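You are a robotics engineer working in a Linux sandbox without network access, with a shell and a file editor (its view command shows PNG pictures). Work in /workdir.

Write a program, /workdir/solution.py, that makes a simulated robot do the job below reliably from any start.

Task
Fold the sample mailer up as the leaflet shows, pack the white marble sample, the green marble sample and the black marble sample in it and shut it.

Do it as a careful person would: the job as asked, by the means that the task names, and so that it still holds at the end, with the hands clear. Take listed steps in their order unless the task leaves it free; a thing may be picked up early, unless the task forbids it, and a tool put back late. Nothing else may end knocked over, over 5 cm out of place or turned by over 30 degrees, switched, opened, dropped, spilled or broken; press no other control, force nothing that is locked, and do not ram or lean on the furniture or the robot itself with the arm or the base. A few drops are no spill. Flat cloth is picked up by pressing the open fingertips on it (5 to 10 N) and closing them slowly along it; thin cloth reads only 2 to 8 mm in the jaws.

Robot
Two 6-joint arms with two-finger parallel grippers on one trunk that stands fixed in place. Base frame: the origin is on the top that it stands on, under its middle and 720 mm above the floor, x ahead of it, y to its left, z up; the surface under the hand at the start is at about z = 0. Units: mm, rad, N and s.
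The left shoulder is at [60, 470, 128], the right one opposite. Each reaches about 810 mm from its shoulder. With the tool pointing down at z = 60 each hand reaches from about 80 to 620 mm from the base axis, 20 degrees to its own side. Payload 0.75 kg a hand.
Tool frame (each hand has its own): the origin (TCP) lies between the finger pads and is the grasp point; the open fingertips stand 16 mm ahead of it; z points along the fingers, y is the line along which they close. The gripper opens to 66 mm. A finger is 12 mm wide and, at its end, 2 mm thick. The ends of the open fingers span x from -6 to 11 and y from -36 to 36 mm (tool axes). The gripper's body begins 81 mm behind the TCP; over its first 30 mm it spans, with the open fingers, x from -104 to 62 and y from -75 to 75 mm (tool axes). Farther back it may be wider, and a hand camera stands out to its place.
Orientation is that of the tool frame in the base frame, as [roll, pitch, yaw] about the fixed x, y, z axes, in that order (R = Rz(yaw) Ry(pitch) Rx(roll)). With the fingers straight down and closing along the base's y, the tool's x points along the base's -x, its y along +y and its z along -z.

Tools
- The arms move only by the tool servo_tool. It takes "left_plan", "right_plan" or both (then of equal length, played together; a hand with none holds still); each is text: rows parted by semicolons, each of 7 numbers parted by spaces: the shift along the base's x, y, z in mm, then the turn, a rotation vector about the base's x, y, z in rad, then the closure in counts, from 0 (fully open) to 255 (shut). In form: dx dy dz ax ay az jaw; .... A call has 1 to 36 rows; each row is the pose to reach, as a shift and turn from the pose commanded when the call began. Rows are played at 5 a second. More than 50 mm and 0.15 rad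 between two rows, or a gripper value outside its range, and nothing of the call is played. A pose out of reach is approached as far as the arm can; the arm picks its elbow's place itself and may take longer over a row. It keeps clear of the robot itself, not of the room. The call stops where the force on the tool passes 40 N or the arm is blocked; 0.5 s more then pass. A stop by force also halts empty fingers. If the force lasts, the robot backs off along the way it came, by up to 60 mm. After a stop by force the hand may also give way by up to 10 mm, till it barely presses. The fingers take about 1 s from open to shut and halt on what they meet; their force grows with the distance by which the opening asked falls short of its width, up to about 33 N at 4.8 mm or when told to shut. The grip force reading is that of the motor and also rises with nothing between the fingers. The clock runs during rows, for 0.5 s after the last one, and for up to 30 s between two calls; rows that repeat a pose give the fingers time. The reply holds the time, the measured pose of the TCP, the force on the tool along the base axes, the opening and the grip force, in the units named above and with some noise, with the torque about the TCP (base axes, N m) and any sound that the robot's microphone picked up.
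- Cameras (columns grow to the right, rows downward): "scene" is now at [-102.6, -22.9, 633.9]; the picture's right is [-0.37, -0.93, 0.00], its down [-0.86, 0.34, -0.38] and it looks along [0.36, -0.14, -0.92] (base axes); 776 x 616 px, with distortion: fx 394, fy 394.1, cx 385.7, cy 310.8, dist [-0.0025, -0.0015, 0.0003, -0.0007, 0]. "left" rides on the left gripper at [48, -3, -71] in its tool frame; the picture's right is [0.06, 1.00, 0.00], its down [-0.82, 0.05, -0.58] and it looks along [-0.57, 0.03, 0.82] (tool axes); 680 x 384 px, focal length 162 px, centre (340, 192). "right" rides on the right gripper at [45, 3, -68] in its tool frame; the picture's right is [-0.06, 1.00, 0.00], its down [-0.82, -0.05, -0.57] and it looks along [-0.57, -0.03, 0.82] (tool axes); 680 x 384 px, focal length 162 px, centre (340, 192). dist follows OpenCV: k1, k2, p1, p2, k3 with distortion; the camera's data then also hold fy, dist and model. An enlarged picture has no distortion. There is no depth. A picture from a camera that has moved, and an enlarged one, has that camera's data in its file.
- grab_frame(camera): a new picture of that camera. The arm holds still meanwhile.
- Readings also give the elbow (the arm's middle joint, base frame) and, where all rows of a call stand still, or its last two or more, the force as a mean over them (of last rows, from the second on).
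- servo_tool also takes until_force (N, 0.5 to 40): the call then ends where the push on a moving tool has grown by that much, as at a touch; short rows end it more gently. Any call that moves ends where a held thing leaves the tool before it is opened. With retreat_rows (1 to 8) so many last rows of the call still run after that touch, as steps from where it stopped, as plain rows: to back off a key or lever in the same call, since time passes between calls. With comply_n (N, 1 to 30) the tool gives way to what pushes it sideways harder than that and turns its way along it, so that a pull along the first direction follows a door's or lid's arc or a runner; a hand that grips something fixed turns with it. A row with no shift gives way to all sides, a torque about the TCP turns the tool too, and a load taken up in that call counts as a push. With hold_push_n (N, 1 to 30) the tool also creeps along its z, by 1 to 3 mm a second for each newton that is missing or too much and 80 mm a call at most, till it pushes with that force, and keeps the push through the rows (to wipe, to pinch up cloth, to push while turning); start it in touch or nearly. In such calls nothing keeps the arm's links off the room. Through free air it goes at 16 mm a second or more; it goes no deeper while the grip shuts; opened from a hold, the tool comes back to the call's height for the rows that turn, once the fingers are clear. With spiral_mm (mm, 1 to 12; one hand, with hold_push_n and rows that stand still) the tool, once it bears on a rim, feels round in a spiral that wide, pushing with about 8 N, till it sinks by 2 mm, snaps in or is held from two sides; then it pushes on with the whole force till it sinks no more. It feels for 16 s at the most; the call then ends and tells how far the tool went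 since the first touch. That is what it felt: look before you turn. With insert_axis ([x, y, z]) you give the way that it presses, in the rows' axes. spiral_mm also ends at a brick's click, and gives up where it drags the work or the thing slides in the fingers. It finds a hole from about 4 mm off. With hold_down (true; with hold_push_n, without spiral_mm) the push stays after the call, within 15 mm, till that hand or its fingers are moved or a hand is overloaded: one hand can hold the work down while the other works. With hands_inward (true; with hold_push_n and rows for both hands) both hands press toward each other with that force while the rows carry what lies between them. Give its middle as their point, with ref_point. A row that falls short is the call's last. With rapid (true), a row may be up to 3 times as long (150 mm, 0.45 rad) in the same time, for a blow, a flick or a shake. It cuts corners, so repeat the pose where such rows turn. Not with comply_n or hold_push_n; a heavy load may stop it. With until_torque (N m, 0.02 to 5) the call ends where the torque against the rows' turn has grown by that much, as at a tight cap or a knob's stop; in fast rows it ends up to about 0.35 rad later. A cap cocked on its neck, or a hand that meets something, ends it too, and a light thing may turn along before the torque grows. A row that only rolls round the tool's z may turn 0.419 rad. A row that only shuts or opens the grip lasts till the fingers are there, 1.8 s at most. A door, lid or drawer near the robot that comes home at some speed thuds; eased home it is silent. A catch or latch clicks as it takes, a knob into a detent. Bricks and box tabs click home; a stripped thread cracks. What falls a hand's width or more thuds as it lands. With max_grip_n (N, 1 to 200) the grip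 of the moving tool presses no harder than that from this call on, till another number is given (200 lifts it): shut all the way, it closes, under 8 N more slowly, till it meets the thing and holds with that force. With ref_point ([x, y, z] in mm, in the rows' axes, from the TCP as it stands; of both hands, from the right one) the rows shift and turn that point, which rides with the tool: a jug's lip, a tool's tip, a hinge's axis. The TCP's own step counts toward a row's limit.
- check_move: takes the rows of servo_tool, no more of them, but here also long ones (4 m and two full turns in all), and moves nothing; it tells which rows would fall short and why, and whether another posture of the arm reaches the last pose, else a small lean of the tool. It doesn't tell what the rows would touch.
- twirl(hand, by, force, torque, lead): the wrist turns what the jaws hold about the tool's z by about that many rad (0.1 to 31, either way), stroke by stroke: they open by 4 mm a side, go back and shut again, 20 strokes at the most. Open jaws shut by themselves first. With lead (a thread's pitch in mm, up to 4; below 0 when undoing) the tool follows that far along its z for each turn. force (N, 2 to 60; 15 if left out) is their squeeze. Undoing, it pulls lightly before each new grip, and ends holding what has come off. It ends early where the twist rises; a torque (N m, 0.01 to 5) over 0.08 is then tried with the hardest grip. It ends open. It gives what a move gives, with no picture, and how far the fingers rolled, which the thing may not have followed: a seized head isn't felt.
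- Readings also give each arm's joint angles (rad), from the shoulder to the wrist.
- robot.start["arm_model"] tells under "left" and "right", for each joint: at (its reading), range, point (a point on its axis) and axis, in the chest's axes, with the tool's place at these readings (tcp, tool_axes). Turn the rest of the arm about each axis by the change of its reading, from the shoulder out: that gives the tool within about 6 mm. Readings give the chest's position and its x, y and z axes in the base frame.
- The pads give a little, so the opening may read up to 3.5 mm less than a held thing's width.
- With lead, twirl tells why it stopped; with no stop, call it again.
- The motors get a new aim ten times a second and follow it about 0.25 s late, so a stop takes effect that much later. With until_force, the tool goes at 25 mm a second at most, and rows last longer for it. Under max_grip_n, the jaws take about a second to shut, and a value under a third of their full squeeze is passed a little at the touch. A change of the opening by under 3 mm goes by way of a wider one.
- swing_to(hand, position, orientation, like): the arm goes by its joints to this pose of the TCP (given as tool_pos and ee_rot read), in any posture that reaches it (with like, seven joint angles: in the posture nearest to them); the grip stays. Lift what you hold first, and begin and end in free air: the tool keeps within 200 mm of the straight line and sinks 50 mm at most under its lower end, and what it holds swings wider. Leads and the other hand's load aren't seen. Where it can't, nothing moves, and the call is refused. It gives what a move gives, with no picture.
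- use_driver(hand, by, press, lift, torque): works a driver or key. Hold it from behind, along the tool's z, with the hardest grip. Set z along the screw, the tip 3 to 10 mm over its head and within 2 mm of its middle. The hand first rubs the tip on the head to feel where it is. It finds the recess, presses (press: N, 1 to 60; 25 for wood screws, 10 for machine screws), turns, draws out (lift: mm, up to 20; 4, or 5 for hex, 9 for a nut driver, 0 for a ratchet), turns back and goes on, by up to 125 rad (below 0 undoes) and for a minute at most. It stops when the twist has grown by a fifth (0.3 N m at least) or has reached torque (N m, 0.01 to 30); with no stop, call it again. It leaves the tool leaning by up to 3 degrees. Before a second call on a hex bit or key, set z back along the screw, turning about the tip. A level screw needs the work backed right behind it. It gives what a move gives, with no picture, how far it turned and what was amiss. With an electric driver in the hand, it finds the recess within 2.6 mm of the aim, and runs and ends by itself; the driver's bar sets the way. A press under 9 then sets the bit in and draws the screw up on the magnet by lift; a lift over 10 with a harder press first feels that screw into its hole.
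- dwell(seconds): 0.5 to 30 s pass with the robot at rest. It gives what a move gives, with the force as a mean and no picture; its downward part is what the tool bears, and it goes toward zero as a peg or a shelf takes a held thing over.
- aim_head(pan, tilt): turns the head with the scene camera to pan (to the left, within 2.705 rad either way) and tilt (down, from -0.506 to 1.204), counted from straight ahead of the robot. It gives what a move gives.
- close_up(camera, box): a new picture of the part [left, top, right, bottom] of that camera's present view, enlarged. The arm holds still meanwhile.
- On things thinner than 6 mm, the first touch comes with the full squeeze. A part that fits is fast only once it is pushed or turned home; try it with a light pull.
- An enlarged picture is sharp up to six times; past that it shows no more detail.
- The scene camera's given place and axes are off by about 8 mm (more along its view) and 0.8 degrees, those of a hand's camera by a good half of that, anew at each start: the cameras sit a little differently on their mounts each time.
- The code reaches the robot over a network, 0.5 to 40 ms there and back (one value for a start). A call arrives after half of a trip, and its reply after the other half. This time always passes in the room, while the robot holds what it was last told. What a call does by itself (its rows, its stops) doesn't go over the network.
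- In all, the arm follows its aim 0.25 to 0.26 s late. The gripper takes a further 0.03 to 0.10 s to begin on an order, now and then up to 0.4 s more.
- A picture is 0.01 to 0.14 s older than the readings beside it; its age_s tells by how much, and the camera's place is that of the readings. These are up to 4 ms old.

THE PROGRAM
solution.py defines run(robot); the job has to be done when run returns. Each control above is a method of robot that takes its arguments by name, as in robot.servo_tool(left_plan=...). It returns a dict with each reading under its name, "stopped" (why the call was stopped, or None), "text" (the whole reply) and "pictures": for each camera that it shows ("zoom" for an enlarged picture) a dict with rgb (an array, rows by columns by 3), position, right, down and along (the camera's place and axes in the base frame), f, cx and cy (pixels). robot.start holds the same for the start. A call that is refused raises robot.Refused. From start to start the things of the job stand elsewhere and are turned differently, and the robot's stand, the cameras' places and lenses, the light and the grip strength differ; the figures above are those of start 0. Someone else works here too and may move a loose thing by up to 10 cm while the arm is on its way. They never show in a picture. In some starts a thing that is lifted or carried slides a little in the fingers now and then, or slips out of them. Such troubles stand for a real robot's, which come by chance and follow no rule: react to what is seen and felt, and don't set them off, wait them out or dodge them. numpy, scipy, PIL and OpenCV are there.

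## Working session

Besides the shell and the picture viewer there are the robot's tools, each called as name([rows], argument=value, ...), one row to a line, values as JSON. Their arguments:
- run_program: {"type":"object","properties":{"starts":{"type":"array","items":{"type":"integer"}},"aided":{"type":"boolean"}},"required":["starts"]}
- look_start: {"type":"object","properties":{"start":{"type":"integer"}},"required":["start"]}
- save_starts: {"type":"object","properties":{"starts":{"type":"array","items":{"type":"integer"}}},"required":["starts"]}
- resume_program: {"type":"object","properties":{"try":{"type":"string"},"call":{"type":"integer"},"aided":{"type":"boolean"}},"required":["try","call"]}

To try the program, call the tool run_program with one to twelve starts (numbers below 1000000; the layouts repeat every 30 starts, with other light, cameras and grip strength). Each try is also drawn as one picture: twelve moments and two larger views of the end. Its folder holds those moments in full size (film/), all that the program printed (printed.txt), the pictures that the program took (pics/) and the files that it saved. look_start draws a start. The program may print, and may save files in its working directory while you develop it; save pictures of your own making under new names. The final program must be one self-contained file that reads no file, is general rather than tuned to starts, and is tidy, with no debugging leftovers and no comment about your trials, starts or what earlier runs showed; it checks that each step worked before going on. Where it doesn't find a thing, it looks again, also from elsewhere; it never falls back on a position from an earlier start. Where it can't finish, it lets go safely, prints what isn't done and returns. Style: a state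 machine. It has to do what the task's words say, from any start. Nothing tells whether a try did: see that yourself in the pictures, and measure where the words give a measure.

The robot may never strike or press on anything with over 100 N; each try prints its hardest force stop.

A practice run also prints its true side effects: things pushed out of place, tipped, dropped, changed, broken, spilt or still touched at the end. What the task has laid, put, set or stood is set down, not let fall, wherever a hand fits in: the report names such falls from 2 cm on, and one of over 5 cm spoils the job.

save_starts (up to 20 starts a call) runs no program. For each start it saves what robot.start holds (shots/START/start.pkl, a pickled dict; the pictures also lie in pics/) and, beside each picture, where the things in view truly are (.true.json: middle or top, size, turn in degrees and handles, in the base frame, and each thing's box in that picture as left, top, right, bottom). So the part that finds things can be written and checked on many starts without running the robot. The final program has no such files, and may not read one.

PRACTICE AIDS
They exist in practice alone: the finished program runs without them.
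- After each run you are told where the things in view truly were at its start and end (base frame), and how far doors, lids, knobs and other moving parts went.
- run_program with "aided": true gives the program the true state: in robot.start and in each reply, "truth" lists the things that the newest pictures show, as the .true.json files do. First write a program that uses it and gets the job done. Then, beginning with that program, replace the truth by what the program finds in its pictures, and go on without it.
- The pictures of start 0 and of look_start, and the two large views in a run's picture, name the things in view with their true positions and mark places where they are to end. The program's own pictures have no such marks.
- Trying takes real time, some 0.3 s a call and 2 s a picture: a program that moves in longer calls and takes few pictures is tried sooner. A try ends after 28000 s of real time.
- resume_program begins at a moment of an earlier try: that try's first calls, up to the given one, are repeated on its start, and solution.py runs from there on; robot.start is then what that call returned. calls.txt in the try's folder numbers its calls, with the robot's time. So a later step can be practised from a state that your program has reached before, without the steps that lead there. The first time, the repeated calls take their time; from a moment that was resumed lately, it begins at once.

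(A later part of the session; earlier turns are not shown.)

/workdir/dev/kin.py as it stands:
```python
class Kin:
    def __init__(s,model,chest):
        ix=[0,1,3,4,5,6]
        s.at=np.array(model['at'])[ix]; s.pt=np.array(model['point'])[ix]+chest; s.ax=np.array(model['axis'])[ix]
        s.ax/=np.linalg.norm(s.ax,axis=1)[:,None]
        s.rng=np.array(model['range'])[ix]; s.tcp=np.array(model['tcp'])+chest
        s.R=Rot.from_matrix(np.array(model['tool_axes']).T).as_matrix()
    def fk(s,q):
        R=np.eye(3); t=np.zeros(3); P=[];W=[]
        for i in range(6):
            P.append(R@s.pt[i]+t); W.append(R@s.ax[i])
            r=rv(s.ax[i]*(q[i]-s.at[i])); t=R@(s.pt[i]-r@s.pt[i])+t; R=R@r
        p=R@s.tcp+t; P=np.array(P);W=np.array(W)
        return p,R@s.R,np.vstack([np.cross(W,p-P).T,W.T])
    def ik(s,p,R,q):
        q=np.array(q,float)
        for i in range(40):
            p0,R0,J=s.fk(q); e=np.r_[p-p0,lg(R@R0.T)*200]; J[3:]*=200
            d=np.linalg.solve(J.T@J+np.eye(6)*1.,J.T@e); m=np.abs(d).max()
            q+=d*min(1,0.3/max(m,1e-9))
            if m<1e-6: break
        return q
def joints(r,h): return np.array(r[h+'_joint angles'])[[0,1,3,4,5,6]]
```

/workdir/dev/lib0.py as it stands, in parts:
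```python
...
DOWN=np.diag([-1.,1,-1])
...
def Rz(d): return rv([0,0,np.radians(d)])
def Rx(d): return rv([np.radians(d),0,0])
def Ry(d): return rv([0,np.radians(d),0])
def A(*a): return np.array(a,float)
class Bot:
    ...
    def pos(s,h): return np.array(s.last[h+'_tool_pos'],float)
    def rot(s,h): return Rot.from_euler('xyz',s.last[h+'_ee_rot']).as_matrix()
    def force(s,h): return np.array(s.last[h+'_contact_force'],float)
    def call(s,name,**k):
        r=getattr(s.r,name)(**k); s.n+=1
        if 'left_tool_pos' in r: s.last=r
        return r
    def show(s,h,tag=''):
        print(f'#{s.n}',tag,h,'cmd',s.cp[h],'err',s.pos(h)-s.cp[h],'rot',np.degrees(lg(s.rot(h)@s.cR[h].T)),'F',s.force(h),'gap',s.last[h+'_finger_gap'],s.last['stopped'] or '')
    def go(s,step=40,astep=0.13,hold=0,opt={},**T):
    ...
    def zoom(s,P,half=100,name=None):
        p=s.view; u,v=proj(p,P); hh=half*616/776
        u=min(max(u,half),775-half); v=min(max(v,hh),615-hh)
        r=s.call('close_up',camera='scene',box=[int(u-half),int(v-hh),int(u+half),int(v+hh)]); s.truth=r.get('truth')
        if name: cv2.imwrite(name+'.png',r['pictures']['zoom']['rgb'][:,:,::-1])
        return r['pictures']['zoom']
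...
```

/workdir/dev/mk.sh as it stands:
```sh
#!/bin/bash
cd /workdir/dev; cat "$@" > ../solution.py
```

run_program(starts=[26])

```text
start 26: the program ran to its end; ended at 61 s after 55 calls; force stops 0; side effects: none; picture: runs/006_start26/film.png
truly, at the start (base frame, mm): sample mailer middle [214.0, -334.0, 2.0], turned -107.0 degrees; marble sample middle [316.0, -27.0, 8.0], turned 152.0 degrees; sample mailer inside top [218.0, -335.0, 3.0], turned -107.0 degrees; marble sample middle [200.0, -2.0, 8.0], turned -118.0 degrees; marble sample middle [387.0, -120.0, 8.0], turned -122.0 degrees; tumbler barrel middle [415.0, 425.0, 50.0], turned -90.0 degrees; sample mailer right lid wing middle [348.0, -478.0, 2.0], turned to 0.0 degrees (shut 90.0, open 0.0); sample mailer right back ear middle [262.0, -464.0, 2.0], turned to 0.0 degrees (shut 90.0, open 0.0); sample mailer lid middle [376.0, -384.0, 2.0], turned to -0.0 degrees (shut 90.0, open 0.0); sample mailer back wall middle [296.0, -359.0, 2.0], turned to -0.0 degrees (shut 90.0, open 0.0); thumb nut middle [395.0, 315.0, 8.0], turned 90.0 degrees; sample mailer right outer wall middle [180.0, -447.0, 2.0], turned to -0.0 degrees (shut 90.0, open 0.0); sample mailer right wall top middle [170.0, -478.0, 2.0], turned to -0.0 degrees (shut 90.0, open 0.0); sample mailer tuck flap middle [453.0, -407.0, 2.0], turned to -0.0 degrees (shut 90.0, open 0.0); barrel lid middle [295.0, 315.0, 13.0], turned -90.0 degrees; sample mailer right inner wall middle [161.0, -508.0, 2.0], turned to 0.0 degrees (shut 90.0, open 0.0)
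truly, at the end (base frame, mm): sample mailer middle [214.0, -334.0, 2.0], turned -107.0 degrees; marble sample middle [316.0, -27.0, 8.0], turned 152.0 degrees; sample mailer inside top [218.0, -335.0, 3.0], turned -107.0 degrees; marble sample middle [200.0, -2.0, 8.0], turned -118.0 degrees; marble sample middle [387.0, -120.0, 8.0], turned -122.0 degrees; sample mailer left inner wall middle [267.0, -161.0, 2.0], turned to 0.0 degrees (shut 90.0, open 0.0); sample mailer left wall top middle [258.0, -191.0, 2.0], turned to 0.0 degrees (shut 90.0, open 0.0); sample mailer left front ear middle [166.0, -205.0, 2.0], turned to -0.0 degrees (shut 90.0, open 0.0); sample mailer left outer wall middle [248.0, -222.0, 2.0], turned to -0.0 degrees (shut 90.0, open 0.0); barrel lid middle [295.0, 315.0, 13.0], turned -90.0 degrees; sample mailer left back ear middle [327.0, -254.0, 2.0], turned to 0.0 degrees (shut 90.0, open 0.0); thumb nut middle [395.0, 315.0, 8.0], turned 90.0 degrees; tumbler barrel middle [415.0, 425.0, 50.0], turned -90.0 degrees; sample mailer front wall middle [133.0, -309.0, 2.0], turned to 0.0 degrees (shut 90.0, open 0.0); sample mailer left lid wing middle [406.0, -290.0, 2.0], turned to 0.0 degrees (shut 90.0, open 0.0); sample mailer back wall middle [296.0, -359.0, 2.0], turned to -0.0 degrees (shut 90.0, open 0.0)
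truly, parts that move: sample mailer right lid wing turns from 90 (shut) to 0 (open) degrees: 0 at the start, 0 to 0 on the way, 0 at the end; sample mailer right back ear turns from 90 (shut) to 0 (open) degrees: 0 at the start, 0 to 0 on the way, 0 at the end; sample mailer lid turns from 90 (shut) to 0 (open) degrees: -0 at the start, -0 to -0 on the way, -0 at the end; sample mailer back wall turns from 90 (shut) to 0 (open) degrees: -0 at the start, -0 to -0 on the way, -0 at the end; sample mailer right outer wall turns from 90 (shut) to 0 (open) degrees: -0 at the start, -0 to -0 on the way, -0 at the end; sample mailer right wall top turns from 90 (shut) to 0 (open) degrees: -0 at the start, -0 to -0 on the way, -0 at the end; sample mailer tuck flap turns from 90 (shut) to 0 (open) degrees: -0 at the start, -0 to -0 on the way, -0 at the end; sample mailer right inner wall turns from 90 (shut) to 0 (open) degrees: 0 at the start, 0 to 0 on the way, 0 at the end
.8  -1.9   6.8] qc [  -4.1  -25.3 -112.7   10.7  121.    -5. ] F [ 1.3  0.3 -1.6]
dwell          t40.5 err [  0.4  -4.6 -15.3] dq [  1.   23.3  16.5 -12.8  -0.1   6.9] qc [  -4.1  -25.3 -112.7   10.7  121.    -5. ] F [ 0.3  1.3 -1.2]
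(0, 0, -40)    t43.0 err [ 1.1 -2.5  1. ] dq [  1.1  -3.    1.2 -12.8   8.2   6.3] qc [ -4.1   6.1 -24.4  10.7   1.3  -5.1] F [0.3 0.5 1.6]
dwell          t44.6 err [ 1.  -2.6  0.6] dq [  1.2  -3.    2.7 -12.8   6.8   6.5] qc [ -4.1   6.1 -24.4  10.7   1.3  -5.1] F [0.3 0.7 1.1]
(0, 40, 0)     t47.1 err [ 1.1 -5.  -4.9] dq [ -0.8   1.1  15.1 -12.1   1.4   3.4] qc [  26.6  133.8 -231.9   10.7   81.1   25.6] F [-1.2 -3.9 -0.5]
dwell          t48.7 err [ 1.1 -4.7 -4.8] dq [  0.3   2.2  12.9 -14.3   2.8   5. ] qc [  26.6  133.8 -231.9   10.7   81.1   25.6] F [-0.9 -4.  -0.4]
(0, -40, 0)    t51.2 err [ -2.9  -1.  -11. ] dq [ 10.5  25.   -1.  -12.6   7.3  19.8] qc [ -4.1   6.1 -24.4  10.7   1.3  -5.1] F [ 1.5  3.9 -0.6]
dwell          t52.7 err [ -2.7  -1.9 -10.9] dq [  9.4  22.4   2.8 -12.6   6.1  18.7] qc [ -4.1   6.1 -24.4  10.7   1.3  -5.1] F [ 0.7  3.6 -0.1]
(40, 0, 0)     t55.3 err [-4.2 -3.1 -4.7] dq [ 10.5  -0.   16.4 -13.    0.4  18.5] qc [ -83.1   60.9 -111.9   10.7   34.1  -84.1] F [-2.3 -2.7  1. ]
dwell          t56.8 err [-3.9 -2.9 -4.8] dq [ 10.5   0.8  15.4 -13.9   0.2  18.7] qc [ -83.1   60.9 -111.9   10.7   34.1  -84.1] F [-2.8 -3.1 -0.4]
(-40, 0, 0)    t59.4 err [  0.8  -3.3 -11.1] dq [  1.2  22.6   3.3 -13.    5.3   6.6] qc [ -4.1   6.1 -24.4  10.7   1.3  -5.1] F [ 1.4  3.1 -0.8]
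dwell          t60.9 err [  0.6  -3.4 -11. ] dq [  1.5  21.9   3.9 -13.    5.3   6.9] qc [ -4.1   6.1 -24.4  10.7   1.3  -5.1] F [1.2 3.8 0.3]
time_s: 60.9
left_tool_pos: [248.5, 249.2, 201.1]
left_ee_rot: [3.131, 0.003, 3.138]
left_contact_force: [0.3, 0.2, -0.6]
left_mean force: [0.09, 0.24, 0.25]
left_ft_torque: [-0.03, 0.0, -0.04]
left_finger_gap: 0.0
left_gripper_force: 22.0
left_joint angles: [0.871, -0.218, 0.0, 1.899, -0.009, 1.466, 0.867]
left_elbow: [55.5, 473.2, 435.1]
right_tool_pos: [230.6, -53.4, 89.0]
right_ee_rot: [-3.108, 0.0, 3.14]
right_contact_force: [1.2, 3.8, 0.3]
right_mean force: [1.37, 3.79, -0.18]
right_ft_torque: [-0.02, 0.03, 0.04]
right_finger_gap: 0.0
right_gripper_force: 22.1
right_joint angles: [1.187, 0.398, 0.0, 1.487, -0.012, 1.286, 1.192]
right_elbow: [123.1, -309.9, 380.0]
chest position: [0.1, -0.1, 128.2]
chest axes: [[1.0, 0.0, 0.0], [0.0, 1.0, 0.0], [0.0, 0.0, 1.0]]
head pan, tilt: [-0.435, 1.079]
```

```bash
cd /workdir; head -44 runs/006_start26/printed.txt | cut -c1-150
```

```text
go             t3.0 err [-2.1 -6.5 -4.6] dq [  4.   -6.1  25.7 -11.9  -2.1   6. ] qc [ -4.1   6.1 -24.4  10.7   1.3  -5.1] F [-0.3 -2.7  0.3]
dwell          t4.5 err [-1.6 -5.5 -4.6] dq [  3.4  -3.7  21.9 -11.1  -2.5   7.2] qc [ -4.1   6.1 -24.4  10.7   1.3  -5.1] F [-0.5 -2.8  0.5]
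dwell          t6.0 err [-1.5 -5.3 -4.5] dq [  3.8  -3.3  21.  -12.1  -2.3   7.8] qc [ -4.1   6.1 -24.4  10.7   1.3  -5.1] F [-0.8 -2.6 -0.3]
dwell          t7.6 err [-1.5 -5.2 -4.5] dq [  3.9  -3.   20.5 -12.1  -2.1   7.9] qc [ -4.1   6.1 -24.4  10.7   1.3  -5.1] F [-0.7 -2.6 -0.2]
same           t8.3 err [-1.5 -5.1 -4.5] dq [  4.   -2.7  20.1 -12.1  -1.9   8. ] qc [ -4.1   6.1 -24.4  10.7   1.3  -5.1] F [-0.8 -2.8  0.5]
same           t9.0 err [-1.4 -5.  -4.4] dq [  3.9  -2.4  19.2 -12.1  -1.4   7.8] qc [ -4.1   6.1 -24.4  10.7   1.3  -5.1] F [-1.3 -3.6 -0.4]
same           t9.8 err [-1.4 -5.  -4.4] dq [  3.9  -2.4  19.2 -12.1  -1.4   7.8] qc [ -4.1   6.1 -24.4  10.7   1.3  -5.1] F [-0.4 -2.1  0. ]
(0, 0, 3)      t10.5 err [-1.6 -5.4 -5.9] dq [  4.2   0.2  20.4 -12.6  -1.1   7.4] qc [ -4.1   3.2 -30.3  10.7  10.1  -5.1] F [ 0.  -2.2  0. ]
(0, 0, 3)      t11.3 err [-1.5 -5.1 -6.7] dq [  4.6   3.   18.7 -13.3  -0.4   7.9] qc [ -4.1   0.4 -36.3  10.7  18.9  -5.1] F [ 0.1 -2.  -0.3]
(0, 0, 3)      t12.0 err [-1.5 -5.1 -7.6] dq [  4.2   6.   17.2 -12.5   1.7   7.2] qc [ -4.1  -2.3 -42.4  10.7  27.8  -5.1] F [ 0.3 -1.2 -1.2]
(0, 0, 3)      t12.7 err [-1.2 -4.2 -7.8] dq [  4.4   9.1  13.  -12.5   2.8   7.2] qc [ -4.1  -4.9 -48.7  10.7  36.6  -5.1] F [-0.4 -1.4 -1.4]
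(0, 0, 3)      t13.5 err [-1.  -3.7 -8.6] dq [  4.7  12.6  10.2 -13.2   3.9   7.6] qc [ -4.1  -7.5 -55.1  10.7  45.5  -5.1] F [ 0.  -1.7 -0.8]
(0, 0, 3)      t14.2 err [-0.9 -3.8 -9.3] dq [  3.7  14.   10.5 -11.7   3.9   7.2] qc [ -4.1  -9.9 -61.5  10.7  54.5  -5.1] F [-0.6 -1.5 -1. ]
(0, 0, 3)      t15.0 err [ -1.   -3.6 -10.4] dq [  4.4  16.4  10.5 -12.4   3.4   7.9] qc [ -4.1 -12.3 -68.1  10.7  63.4  -5.1] F [ 0.  -1.1 -1.5]
(0, 0, 3)      t15.7 err [ -1.6  -4.4 -12.8] dq [  4.8  17.9  16.4 -12.    0.4   7. ] qc [ -4.1 -14.6 -74.8  10.7  72.4  -5.1] F [-0.5 -0.5 -1.9]
(0, 0, -3)     t16.4 err [-0.7 -3.3 -9.5] dq [  3.9  16.3   7.5 -12.1   5.5   6.3] qc [ -4.1 -12.3 -68.1  10.7  63.4  -5.1] F [ 1.6  1.4 -0.5]
(0, 0, -3)     t17.2 err [-0.3 -2.  -7.2] dq [  4.6  13.7   3.6 -13.2   4.1   8.3] qc [ -4.1  -9.9 -61.5  10.7  54.5  -5.1] F [1.8 2.1 1.1]
(0, 0, -3)     t17.9 err [-0.1 -1.5 -5.3] dq [  4.4  11.3   0.8 -12.7   5.2   7.2] qc [ -4.1  -7.5 -55.1  10.7  45.5  -5.1] F [1.3 1.9 0.7]
(0, 0, -3)     t18.7 err [-0.3 -1.8 -4.2] dq [  4.2   8.    2.1 -11.9   5.3   6.9] qc [ -4.1  -4.9 -48.7  10.7  36.6  -5.1] F [1.8 2.5 0.6]
(0, 0, -3)     t19.4 err [-0.1 -1.6 -2.9] dq [  4.6   6.7  -0.3 -13.5   7.4   7.8] qc [ -4.1  -2.3 -42.4  10.7  27.8  -5.1] F [1.6 2.4 0.8]
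(0, 0, -3)     t20.1 err [-0.2 -1.3 -1.2] dq [  4.4   3.5  -1.2 -12.    7.8   7.1] qc [ -4.1   0.4 -36.3  10.7  18.9  -5.1] F [ 1.  -0.3  0.7]
(0, 0, -3)     t20.9 err [ 0.2 -0.7  0. ] dq [  4.1   1.1  -1.8 -12.    5.2   7. ] qc [ -4.1   3.2 -30.3  10.7  10.1  -5.1] F [-0.4 -0.5  1.3]
(0, 0, -3)     t21.6 err [ 0.1 -1.   0.1] dq [  4.7   2.5  -4.1 -13.5  10.1   9.2] qc [ -4.1   6.1 -24.4  10.7   1.3  -5.1] F [-0.6 -0.9  0.5]
(0, 3, 0)      t22.4 err [ 0.  -3.9 -3.4] dq [  1.7   1.   10.4 -11.6   3.1   5.7] qc [ -1.6  15.2 -38.8  10.7   6.6  -2.7] F [-0.8 -2.2 -0.2]
(0, 3, 0)      t23.1 err [ 0.2 -4.4 -3.5] dq [  1.2   1.   10.8 -12.3   4.7   6.3] qc [  0.9  24.3 -53.3  10.7  12.   -0.2] F [-0.8 -3.6 -0.4]
(0, 3, 0)      t23.8 err [ 0.1 -4.6 -4. ] dq [  1.3   0.6  13.  -12.3   2.8   6.3] qc [  3.3  33.6 -68.1  10.7  17.5   2.2] F [-0.1 -2.6 -0.5]
(0, 3, 0)      t24.6 err [ 1.1 -5.6 -3.8] dq [ -1.6  -1.5  15.7 -12.3   2.2   3.4] qc [  5.6  42.9 -83.   10.7  23.1   4.6] F [-0.6 -4.1 -1. ]
(0, 3, 0)      t25.3 err [ 0.5 -5.6 -4. ] dq [ -0.3  -2.1  17.4 -12.2   1.2   4.5] qc [  8.   52.3 -98.   10.7  28.8   6.9] F [-1.2 -4.1 -0.8]
(0, 3, 0)      t26.1 err [ 0.9 -5.1 -4.4] dq [ -0.4   1.5  13.  -12.8   3.9   6.5] qc [  10.3   61.7 -113.3   10.7   34.6    9.3] F [-1.4 -3.4 -0.8]
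(0, -3, 0)     t26.8 err [ 0.3 -2.  -4.2] dq [  3.2  10.3  -2.  -12.8  10.1  10.1] qc [  8.   52.3 -98.   10.7  28.8   6.9] F [0.8 2.5 1. ]
(0, -3, 0)     t27.5 err [-0.7 -2.1 -9.4] dq [  5.1  19.6   1.3 -12.9   6.1  12.3] qc [  5.6  42.9 -83.   10.7  23.1   4.6] F [ 0.5  3.  -0.9]
(0, -3, 0)     t28.3 err [ -1.8  -1.8 -11.1] dq [  7.3  23.2   1.5 -12.1   5.7  14.3] qc [  3.3  33.6 -68.1  10.7  17.5   2.2] F [ 2.   4.4 -0.4]
(0, -3, 0)     t29.0 err [ -2.2  -1.5 -11.3] dq [  8.2  23.3   2.3 -11.8   3.9  15.2] qc [  0.9  24.3 -53.3  10.7  12.   -0.2] F [ 1.5  4.1 -0.1]
(0, -3, 0)     t29.8 err [ -2.4  -1.4 -11.2] dq [  8.8  23.3   2.1 -11.8   4.   17.8] qc [ -1.6  15.2 -38.8  10.7   6.6  -2.7] F [0.3 3.1 0.4]
(0, -3, 0)     t30.5 err [ -2.8  -0.9 -10.2] dq [ 10.2  24.   -2.1 -12.2   8.6  19.4] qc [ -4.1   6.1 -24.4  10.7   1.3  -5.1] F [ 1.4  3.4 -0.2]
(3, 0, 0)      t31.2 err [ -2.8  -2.1 -10.5] dq [  9.1  20.    5.3 -12.1   4.2  18.2] qc [-10.2   9.8 -30.2  10.7   3.5 -11.2] F [ 0.1  0.7 -0.7]
(3, 0, 0)      t32.0 err [ -3.8  -3.2 -10.2] dq [ 10.4  15.6  11.1 -12.7   3.5  17.7] qc [-16.3  13.5 -36.2  10.7   5.7 -17.3] F [ 0.3 -0.6 -1.1]
(3, 0, 0)      t32.7 err [-2.9 -3.4 -8.8] dq [  8.7  12.2  11.5 -13.6   2.9  18.3] qc [-22.3  17.4 -42.3  10.7   7.9 -23.4] F [-1.2 -2.1 -0.2]
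(3, 0, 0)      t33.5 err [-3.3 -3.4 -7.4] dq [  9.    8.4  12.7 -12.5   2.8  18.2] qc [-28.4  21.3 -48.5  10.7  10.2 -29.4] F [-0.9 -2.1 -1.3]
(-3, 0, 0)     t34.2 err [-0.1 -3.2 -7.2] dq [  3.6  12.4   5.6 -14.4   5.1  13.3] qc [-22.3  17.4 -42.3  10.7   7.9 -23.4] F [-0.1  0.9  0. ]
(-3, 0, 0)     t35.0 err [ 2.3 -2.8 -7.2] dq [ -1.7  15.7   0.3 -12.7   5.6   5.6] qc [-16.3  13.5 -36.2  10.7   5.7 -17.3] F [1.2 1.4 0.2]
(-3, 0, 0)     t35.7 err [ 2.4 -1.4 -7.2] dq [ -0.7  20.   -6.6 -12.6   8.1   4.5] qc [-10.2   9.8 -30.2  10.7   3.5 -11.2] F [ 1.5  2.  -0.3]
(-3, 0, 0)     t36.4 err [ 2.4 -2.8 -9.6] dq [ -1.4  22.2  -1.4 -13.9   6.8   4.3] qc [ -4.1   6.1 -24.4  10.7   1.3  -5.1] F [ 1.5  3.6 -0.4]
(0, 0, 40)     t39.0 err [  0.4  -4.8 -15.8] dq [  0.8  23.   18.7 -12.8  -1.9   6.8] qc [  -4.1  -25.3 -112.7   10.7  121.    -5. ] F [ 1.3  0.3 -1.6
```

```bash
cd /workdir; cat > dev/geo.py <<'E'
import json,numpy as np,collections
np.set_printoptions(precision=1,suppress=True)
D=collections.defaultdict(list)
for i in range(30):
    T={}
    for c in ['scene','left','right']:
        for t in json.load(open(f'shots/{i}/pics/000_{c}.true.json'))['things']: T[t['name']]=t
    M=T['sample mailer']; c=np.array(M['centre'][:2]); a=np.radians(M['yaw']+90)
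    for n in('sample mailer tuck flap','sample mailer lid'):
        if n in T:
            d=np.array(T[n]['centre'][:2])-c; a=np.arctan2(d[1],d[0]); break
    R=np.array([[np.cos(a),np.sin(a)],[-np.sin(a),np.cos(a)]])
    for n,t in T.items():
        if 'pivot' in t:
            D[n].append(np.r_[R@(np.array(t['pivot'][:2])-c),R@(np.array(t['centre'][:2])-c),R@(np.array(t.get('handles',[t['centre']])[0][:2])-c)])
for n in sorted(D): print(n[14:].ljust(18),len(D[n]),np.mean(D[n],0),np.std(D[n],0).max().round(1))
E
python3 dev/geo.py
cat > dev/rect.py <<'E'
import json,numpy as np,cv2,glob
d='runs/004_start3/'
M=[t for t in json.load(open(d+'truth.json')) if t['name']=='sample mailer'][0]
a=np.radians(M['yaw']+90); S=3
U,V=np.meshgrid(np.arange(290,-130,-1/S),np.arange(225,-225,-1/S),indexing='ij')
P=np.stack([M['centre'][0]+U*np.cos(a)-V*np.sin(a),M['centre'][1]+U*np.sin(a)+V*np.cos(a),U*0+3],-1)
out=np.zeros(U.shape+(3,),np.uint8)
for f in sorted(glob.glob(d+'pics/*zoom.png'))[-5:]:
    c=json.load(open(f[:-3]+'json')); D=P-c['position']; z=D@c['along']
    x=(c['cx']+c['f']*(D@c['right'])/z).astype('f4'); y=(c['cy']+c['f']*(D@c['down'])/z).astype('f4')
    m=(x>1)&(x<774)&(y>1)&(y<614); out[m]=cv2.remap(cv2.imread(f),x,y,cv2.INTER_CUBIC)[m]
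cv2.imwrite('view/rect.png',out)
E
python3 dev/rect.py
```

```text
back wall          18 [56.6 -0.  85.8 -0.1 85.8 -0.1] 0.5
left back ear      10 [ 86.5  84.8  84.4 109.9  80.3 129.4] 0.6
left front ear     3 [-86.   85.3 -83.8 110.  -79.7 129.7] 0.6
left inner wall    9 [  0.3 153.3   0.2 181.7   0.4 202.4] 0.5
left lid wing      16 [168.1  77.  170.6  98.1 182.3 117.7] 0.6
left outer wall    9 [  0.4  88.2   0.3 117.6   0.3 117.6] 0.5
left wall top      9 [  0.2 146.2   0.3 150.1   0.3 150.1] 0.6
lid                25 [114.6   0.  169.5  -0.1 169.5  -0.1] 0.4
right back ear     23 [  86.3  -85.    84.2 -109.9   80.2 -129.5] 0.5
right inner wall   5 [  -0.2 -153.4   -0.3 -181.7    0.1 -202.5] 1.1
right lid wing     28 [ 167.8  -77.2  170.4  -98.4  182.2 -118.1] 0.6
right outer wall   6 [  -0.1  -88.4    0.2 -117.7    0.2 -117.7] 0.6
right wall top     6 [  -0.3 -146.3   -0.3 -150.    -0.3 -150. ] 0.6
tuck flap          24 [224.2   0.  249.8  -0.  267.3  -0.1] 0.4
```

View /workdir/view/rect.png

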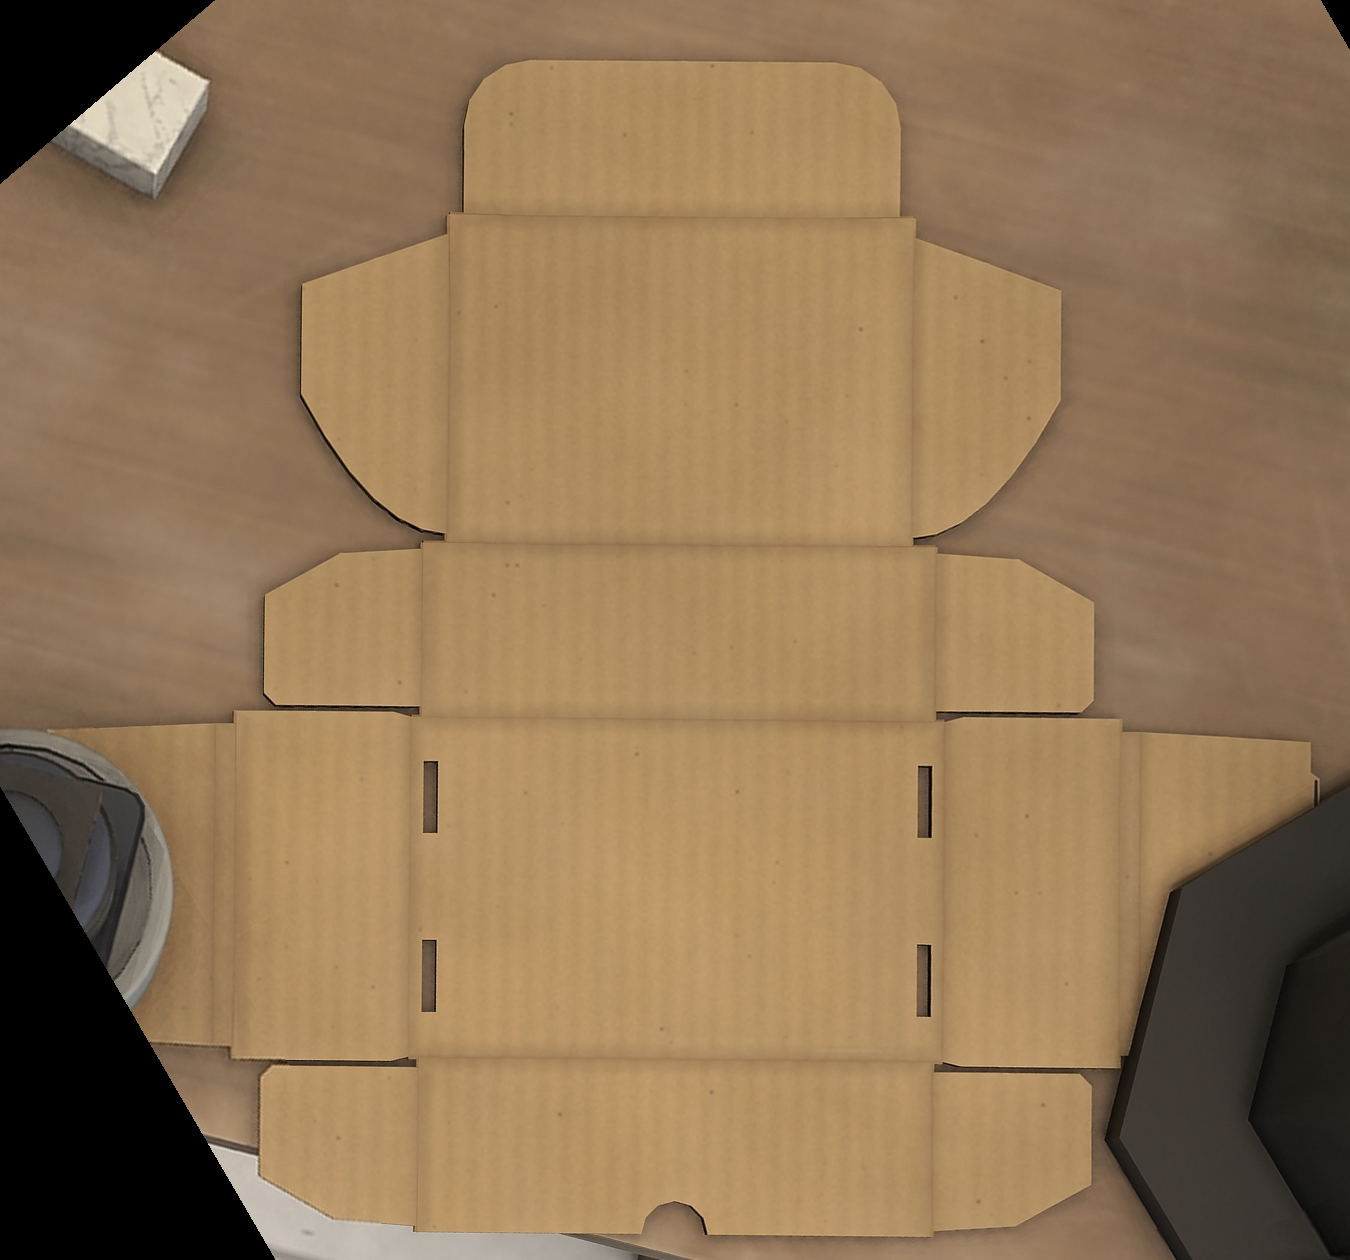

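```bash
cd /workdir/dev; cat > e3.py <<'E'
def run(robot):
    b=Bot(robot); H=('left','right'); rng=np.random.default_rng(1)
    K={h:Kin(robot.start['arm_model'][h],A(0,0,128)) for h in H}
    sg={'left':1,'right':-1}
    for h in H:
        p=A(230,130*sg[h],200)
        r=b.call('swing_to',hand=h,position=list(p),orientation=[np.pi,0,np.pi]); b.cp[h]=p;b.cR[h]=DOWN
        b.show(h)
    L=[]
    for i in range(22):
        T={}
        for h in H:
            s=sg[h]; tilt=rng.uniform(-10,55)
            T[h]=(A(rng.uniform(130,300),s*rng.uniform(95,220),rng.uniform(110,200)),Ry(rng.uniform(-30,10))@Rx(-s*tilt)@Rz(s*rng.uniform(-60,10))@DOWN,255)
        b.go(**T)
        for k in range(4):
            T={}; d={}
            for h in H:
                q=K[h].ik(b.cp[h],b.cR[h],joints(b.last,h))
                d[h]=rng.choice([-1,1],6) if k%2==0 else -dd[h]
                p,R,_=K[h].fk(q+d[h]*A(.03,.04,.035,.06,.04,.04)); T[h]=(p,R,None)
            dd=d
            b.go(**T,step=12)
            for h in H:
                q=joints(b.last,h); qc=K[h].ik(b.cp[h],b.cR[h],q); qr=K[h].ik(b.pos(h),b.rot(h),q)
                L.append(dict(h=h,q=q,qc=qc,qr=qr,d=d[h],F=b.force(h),stop=b.last['stopped']))
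    pickle.dump((L,robot.start['arm_model']),open('fr.pkl','wb'))
E
./mk.sh lib0.py kin.py e3.py
```

```text
(no output)
```

run_program(starts=[26,5,33])

```text
start 26: the program ran to its end; ended at 150 s after 112 calls; force stops 0; side effects: none; picture: runs/007_start26/film.png
truly, at the start (base frame, mm): sample mailer middle [214.0, -334.0, 2.0], turned -107.0 degrees; marble sample middle [316.0, -27.0, 8.0], turned 152.0 degrees; sample mailer inside top [218.0, -335.0, 3.0], turned -107.0 degrees; marble sample middle [200.0, -2.0, 8.0], turned -118.0 degrees; marble sample middle [387.0, -120.0, 8.0], turned -122.0 degrees; tumbler barrel middle [415.0, 425.0, 50.0], turned -90.0 degrees; sample mailer right lid wing middle [348.0, -478.0, 2.0], turned to 0.0 degrees (shut 90.0, open 0.0); sample mailer right back ear middle [262.0, -464.0, 2.0], turned to 0.0 degrees (shut 90.0, open 0.0); sample mailer lid middle [376.0, -384.0, 2.0], turned to -0.0 degrees (shut 90.0, open 0.0); sample mailer back wall middle [296.0, -359.0, 2.0], turned to -0.0 degrees (shut 90.0, open 0.0); thumb nut middle [395.0, 315.0, 8.0], turned 90.0 degrees; sample mailer right outer wall middle [180.0, -447.0, 2.0], turned to -0.0 degrees (shut 90.0, open 0.0); sample mailer right wall top middle [170.0, -478.0, 2.0], turned to -0.0 degrees (shut 90.0, open 0.0); sample mailer tuck flap middle [453.0, -407.0, 2.0], turned to -0.0 degrees (shut 90.0, open 0.0); barrel lid middle [295.0, 315.0, 13.0], turned -90.0 degrees; sample mailer right inner wall middle [161.0, -508.0, 2.0], turned to 0.0 degrees (shut 90.0, open 0.0)
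truly, at the end (base frame, mm): sample mailer middle [214.0, -334.0, 2.0], turned -107.0 degrees; marble sample middle [316.0, -27.0, 8.0], turned 152.0 degrees; sample mailer inside top [218.0, -335.0, 3.0], turned -107.0 degrees; marble sample middle [200.0, -2.0, 8.0], turned -118.0 degrees; marble sample middle [387.0, -120.0, 8.0], turned -122.0 degrees; sample mailer left front ear middle [166.0, -205.0, 2.0], turned to -0.0 degrees (shut 90.0, open 0.0); sample mailer left outer wall middle [248.0, -222.0, 2.0], turned to -0.0 degrees (shut 90.0, open 0.0); sample mailer left wall top middle [258.0, -191.0, 2.0], turned to 0.0 degrees (shut 90.0, open 0.0); sample mailer left inner wall middle [267.0, -161.0, 2.0], turned to 0.0 degrees (shut 90.0, open 0.0); sample mailer front wall middle [133.0, -309.0, 2.0], turned to 0.0 degrees (shut 90.0, open 0.0); sample mailer left back ear middle [327.0, -254.0, 2.0], turned to 0.0 degrees (shut 90.0, open 0.0); sample mailer back wall middle [296.0, -359.0, 2.0], turned to -0.0 degrees (shut 90.0, open 0.0); barrel lid middle [295.0, 315.0, 13.0], turned -90.0 degrees; sample mailer left lid wing middle [406.0, -290.0, 2.0], turned to 0.0 degrees (shut 90.0, open 0.0); sample mailer right outer wall middle [180.0, -447.0, 2.0], turned to -0.0 degrees (shut 90.0, open 0.0); sample mailer lid middle [376.0, -384.0, 2.0], turned to -0.0 degrees (shut 90.0, open 0.0)
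truly, parts that move: sample mailer right lid wing turns from 90 (shut) to 0 (open) degrees: 0 at the start, 0 to 0 on the way, 0 at the end; sample mailer right back ear turns from 90 (shut) to 0 (open) degrees: 0 at the start, 0 to 0 on the way, 0 at the end; sample mailer lid turns from 90 (shut) to 0 (open) degrees: -0 at the start, -0 to -0 on the way, -0 at the end; sample mailer back wall turns from 90 (shut) to 0 (open) degrees: -0 at the start, -0 to -0 on the way, -0 at the end; sample mailer right outer wall turns from 90 (shut) to 0 (open) degrees: -0 at the start, -0 to -0 on the way, -0 at the end; sample mailer right wall top turns from 90 (shut) to 0 (open) degrees: -0 at the start, -0 to -0 on the way, -0 at the end; sample mailer tuck flap turns from 90 (shut) to 0 (open) degrees: -0 at the start, -0 to -0 on the way, -0 at the end; sample mailer right inner wall turns from 90 (shut) to 0 (open) degrees: 0 at the start, 0 to 0 on the way, 0 at the end
#1  left cmd [230. 130. 200.] err [ 1.1  0.6 -2.5] rot [ 0.3  0.2 -0.1] F [-1.2 -0.5  1.1] gap 65.9 
#2  right cmd [ 230. -130.  200.] err [-1.4 -3.5 -7.1] rot [-1.1  0.5  0.2] F [-0.5 -2.3 -0.3] gap 66.2

start 5: the program ran to its end; ended at 150 s after 112 calls; force stops 0; side effects: none; picture: runs/007_start5/film.png
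truly, at the start (base frame, mm): sample mailer middle [175.0, -325.0, 2.0], turned -102.0 degrees; marble sample middle [102.0, 48.0, 8.0], turned -111.0 degrees; sample mailer inside top [179.0, -325.0, 3.0], turned -102.0 degrees; marble sample middle [265.0, -75.0, 8.0], turned -72.0 degrees; marble sample middle [292.0, 95.0, 8.0], turned -152.0 degrees; tumbler barrel middle [415.0, 425.0, 50.0], turned -90.0 degrees; sample mailer right lid wing middle [321.0, -457.0, 2.0], turned to 0.0 degrees (shut 90.0, open 0.0); sample mailer right back ear middle [234.0, -450.0, 2.0], turned to 0.0 degrees (shut 90.0, open 0.0); sample mailer lid middle [341.0, -361.0, 2.0], turned to -0.0 degrees (shut 90.0, open 0.0); sample mailer tuck flap middle [419.0, -378.0, 2.0], turned to -0.0 degrees (shut 90.0, open 0.0); sample mailer back wall middle [259.0, -343.0, 2.0], turned to -0.0 degrees (shut 90.0, open 0.0); thumb nut middle [395.0, 315.0, 8.0], turned 90.0 degrees; barrel lid middle [295.0, 315.0, 13.0], turned -90.0 degrees; bearing block middle [240.0, 585.0, 14.0], turned -93.0 degrees; sample mailer right outer wall middle [150.0, -439.0, 2.0], turned to -0.0 degrees (shut 90.0, open 0.0); sample mailer right wall top middle [143.0, -471.0, 2.0], turned to 0.0 degrees (shut 90.0, open 0.0)
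truly, at the end (base frame, mm): sample mailer middle [175.0, -325.0, 2.0], turned -102.0 degrees; marble sample middle [102.0, 48.0, 8.0], turned -111.0 degrees; sample mailer inside top [179.0, -325.0, 3.0], turned -102.0 degrees; marble sample middle [265.0, -75.0, 8.0], turned -72.0 degrees; marble sample middle [292.0, 95.0, 8.0], turned -152.0 degrees; sample mailer left inner wall middle [214.0, -147.0, 2.0], turned to 0.0 degrees (shut 90.0, open 0.0); sample mailer left wall top middle [207.0, -178.0, 2.0], turned to 0.0 degrees (shut 90.0, open 0.0); sample mailer left front ear middle [116.0, -199.0, 2.0], turned to -0.0 degrees (shut 90.0, open 0.0); sample mailer left outer wall middle [200.0, -210.0, 2.0], turned to -0.0 degrees (shut 90.0, open 0.0); sample mailer left back ear middle [281.0, -235.0, 2.0], turned to 0.0 degrees (shut 90.0, open 0.0); barrel lid middle [295.0, 315.0, 13.0], turned -90.0 degrees; sample mailer front wall middle [92.0, -306.0, 2.0], turned to 0.0 degrees (shut 90.0, open 0.0); sample mailer back wall middle [259.0, -343.0, 2.0], turned to -0.0 degrees (shut 90.0, open 0.0); sample mailer left lid wing middle [362.0, -265.0, 2.0], turned to 0.0 degrees (shut 90.0, open 0.0); thumb nut middle [395.0, 315.0, 8.0], turned 90.0 degrees; sample mailer lid middle [341.0, -361.0, 2.0], turned to -0.0 degrees (shut 90.0, open 0.0)
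truly, parts that move: sample mailer right lid wing turns from 90 (shut) to 0 (open) degrees: 0 at the start, 0 to 0 on the way, 0 at the end; sample mailer right back ear turns from 90 (shut) to 0 (open) degrees: 0 at the start, 0 to 0 on the way, 0 at the end; sample mailer lid turns from 90 (shut) to 0 (open) degrees: -0 at the start, -0 to -0 on the way, -0 at the end; sample mailer tuck flap turns from 90 (shut) to 0 (open) degrees: -0 at the start, -0 to -0 on the way, -0 at the end; sample mailer back wall turns from 90 (shut) to 0 (open) degrees: -0 at the start, -0 to -0 on the way, -0 at the end; sample mailer right outer wall turns from 90 (shut) to 0 (open) degrees: -0 at the start, -0 to -0 on the way, -0 at the end; sample mailer right wall top turns from 90 (shut) to 0 (open) degrees: 0 at the start, 0 to 0 on the way, 0 at the end; sample mailer right inner wall turns from 90 (shut) to 0 (open) degrees: 0 at the start, 0 to 0 on the way, 0 at the end
#1  left cmd [230. 130. 200.] err [ 0.9  1.  -2.5] rot [ 0.7  0.2 -0.2] F [0.4 0.8 0.9] gap 65.9 
#2  right cmd [ 230. -130.  200.] err [-0.4 -4.1 -6.7] rot [-1.2  0.5  0.1] F [-0.9 -3.  -1.5] gap 66.1

start 33: the program ran to its end; ended at 148 s after 112 calls; force stops 0; side effects: none; picture: runs/007_start33/film.png
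truly, at the start (base frame, mm): sample mailer middle [63.0, -210.0, 2.0], turned -76.0 degrees; marble sample middle [270.0, 44.0, 8.0], turned 75.0 degrees; sample mailer inside top [67.0, -209.0, 3.0], turned -76.0 degrees; marble sample middle [388.0, -59.0, 8.0], turned -134.0 degrees; marble sample middle [352.0, 62.0, 8.0], turned 178.0 degrees; tumbler barrel middle [415.0, 425.0, 50.0], turned -90.0 degrees; thumb nut middle [395.0, 315.0, 8.0], turned 90.0 degrees; sample mailer right lid wing middle [252.0, -265.0, 2.0], turned to 0.0 degrees (shut 90.0, open 0.0); barrel lid middle [295.0, 315.0, 13.0], turned -90.0 degrees; tumbler frame middle [365.0, 663.0, 48.0], turned -90.0 degrees; sample mailer right back ear middle [171.0, -297.0, 2.0], turned to 0.0 degrees (shut 90.0, open 0.0); leaflet middle [629.0, 640.0, 133.0], turned -90.0 degrees; bearing block middle [240.0, 645.0, 14.0], turned -80.0 degrees; leaflet middle [607.0, -271.0, 133.0], turned -94.0 degrees; sample mailer right inner wall middle [106.0, -386.0, 2.0], turned to 0.0 degrees (shut 90.0, open 0.0); sample mailer right wall top middle [99.0, -355.0, 2.0], turned to 0.0 degrees (shut 90.0, open 0.0)
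truly, at the end (base frame, mm): sample mailer middle [63.0, -210.0, 2.0], turned -76.0 degrees; marble sample middle [270.0, 44.0, 8.0], turned 75.0 degrees; sample mailer inside top [67.0, -209.0, 3.0], turned -76.0 degrees; marble sample middle [388.0, -59.0, 8.0], turned -134.0 degrees; marble sample middle [352.0, 62.0, 8.0], turned 178.0 degrees; sample mailer back wall middle [146.0, -190.0, 2.0], turned to -0.0 degrees (shut 90.0, open 0.0); sample mailer lid middle [228.0, -170.0, 2.0], turned to -0.0 degrees (shut 90.0, open 0.0); sample mailer right lid wing middle [252.0, -265.0, 2.0], turned to 0.0 degrees (shut 90.0, open 0.0); sample mailer right back ear middle [171.0, -297.0, 2.0], turned to 0.0 degrees (shut 90.0, open 0.0); sample mailer left lid wing middle [205.0, -74.0, 2.0], turned to 0.0 degrees (shut 90.0, open 0.0); sample mailer left back ear middle [119.0, -83.0, 2.0], turned to 0.0 degrees (shut 90.0, open 0.0); sample mailer tuck flap middle [305.0, -150.0, 2.0], turned to -0.0 degrees (shut 90.0, open 0.0); sample mailer right outer wall middle [91.0, -324.0, 2.0], turned to -0.0 degrees (shut 90.0, open 0.0); sample mailer left outer wall middle [35.0, -96.0, 2.0], turned to -0.0 degrees (shut 90.0, open 0.0); sample mailer right wall top middle [99.0, -355.0, 2.0], turned to 0.0 degrees (shut 90.0, open 0.0); sample mailer left wall top middle [27.0, -64.0, 2.0], turned to 0.0 degrees (shut 90.0, open 0.0)
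truly, parts that move: sample mailer right lid wing turns from 90 (shut) to 0 (open) degrees: 0 at the start, 0 to 0 on the way, 0 at the end; sample mailer right back ear turns from 90 (shut) to 0 (open) degrees: 0 at the start, 0 to 0 on the way, 0 at the end; sample mailer right inner wall turns from 90 (shut) to 0 (open) degrees: 0 at the start, 0 to 0 on the way, 0 at the end; sample mailer right wall top turns from 90 (shut) to 0 (open) degrees: 0 at the start, 0 to 0 on the way, 0 at the end; sample mailer left lid wing turns from 90 (shut) to 0 (open) degrees: 0 at the start, 0 to 0 on the way, 0 at the end; sample mailer left back ear turns from 90 (shut) to 0 (open) degrees: 0 at the start, 0 to 0 on the way, 0 at the end; sample mailer left inner wall turns from 90 (shut) to 0 (open) degrees: 0 at the start, 0 to 0 on the way, 0 at the end; sample mailer left wall top turns from 90 (shut) to 0 (open) degrees: 0 at the start, 0 to 0 on the way, 0 at the end
#1  left cmd [230. 130. 200.] err [-0.6  4.2 -6.8] rot [ 1.1  0.6 -0.4] F [ 0.2  4.  -0.7] gap 65.9 
#2  right cmd [ 230. -130.  200.] err [-0.8 -3.9 -6.6] rot [-1.2  0.8  0.3] F [-0.9 -2.  -1.7] gap 66.3
```

```bash
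cd /workdir; cat > dev/fr.py <<'E'
exec(open('dev/lib0.py').read()); exec(open('dev/kin.py').read())
for run in['007_start26','007_start5','007_start33']:
    L,M=pickle.load(open(f'runs/{run}/fr.pkl','rb'))
    for h in('left','right'):
        K=Kin(M[h],A(0,0,128)); l=[x for x in L if x['h']==h]
        e=np.array([x['qr']-x['qc'] for x in l])*1e3; d=np.array([x['d'] for x in l])
        s=f'{run[4:]:8}{h:6}'
        for j in range(6):
            X=np.c_[np.ones(len(e)),-d[:,j]]; c=np.linalg.lstsq(X,e[:,j],rcond=None)[0]
            s+=' | %5.1f %4.1f ~%.1f'%(*c,np.std(e[:,j]-X@c))
        print(s)
        if run=='007_start26' and h=='right':
            q=np.array([x['q'] for x in l]); 
            for j in (1,2,4):
              for sg in(1,-1):
                m=d[:,j]==sg; r=[]
                for x in l:
                    p,R,J=K.fk(x['q']); pc=p-R[:,2]*130
                    r.append(-(J[2,j]+np.cross(J[3:,j],pc-p)[2]))
                r=np.array(r); c=np.polyfit(r[m],e[m,j],1); print(j,sg,'range',r.min().round(),r.max().round(),'fit',c[0].round(3),c[1].round(1),'res',np.std(e[m,j]-np.polyval(c,r[m])).round(1))
print(M['left']['point'],M['right']['range'])
E
python3 dev/fr.py
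```

```text
start26 left   |  -0.5  4.0 ~2.4 |  11.0  7.9 ~4.2 |   9.8  8.8 ~3.0 |   0.2  3.2 ~5.3 |   2.3  1.9 ~4.0 |   0.1  4.5 ~6.1
start26 right  |  -0.6  4.0 ~2.3 |  11.6  9.0 ~4.1 |   9.7  7.6 ~3.1 |   0.1  4.5 ~4.0 |   0.9  2.9 ~3.0 |  -0.3  5.9 ~4.9
1 1 range 228.0 412.0 fit 0.024 -5.2 res 2.2
1 -1 range 228.0 412.0 fit 0.086 -6.9 res 2.9
2 1 range 267.0 334.0 fit 0.002 1.3 res 3.0
2 -1 range 267.0 334.0 fit 0.029 8.8 res 3.1
4 1 range -17.0 45.0 fit 0.118 -2.6 res 2.4
4 -1 range -17.0 45.0 fit 0.085 3.2 res 2.6
start5  left   | -12.7  5.3 ~57.6 |  -1.5  8.5 ~58.1 |  46.3  9.3 ~161.1 |  81.2 18.2 ~372.0 | -56.3  2.7 ~261.5 | -48.3 20.1 ~232.6
start5  right  |  14.9  6.5 ~68.0 |  24.2  8.8 ~58.1 |  -6.7  7.2 ~74.0 | -15.4  4.3 ~77.8 |  19.6  3.0 ~82.8 |  37.3  6.0 ~173.2
start33 left   |  -0.8  4.8 ~3.2 |  11.5  8.2 ~4.8 |   9.4  7.9 ~3.3 |  -0.5  4.9 ~7.0 |   1.6  2.5 ~3.9 |   0.4  4.6 ~7.2
start33 right  |  -0.8  4.0 ~2.9 |  11.3  8.4 ~4.1 |   9.5  7.1 ~3.1 |   0.4  4.3 ~4.3 |   1.2  2.6 ~3.6 |  -0.8  5.8 ~5.0
[[60.0, 470.0, -48.0], [60.0, 470.0, 0.0], [60.0, 470.0, 0.0], [99.7, 469.9, 303.3], [299.6, 469.3, 310.6], [399.5, 469.0, 314.2], [397.3, 469.2, 209.5]] [[-3.05433, 3.05433], [-1.81514, 1.22173], [0.0, 0.0], [0.03491, 3.10669], [-3.05433, 3.05433], [-1.8326, 2.19911], [-3.05433, 3.05433]]
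```

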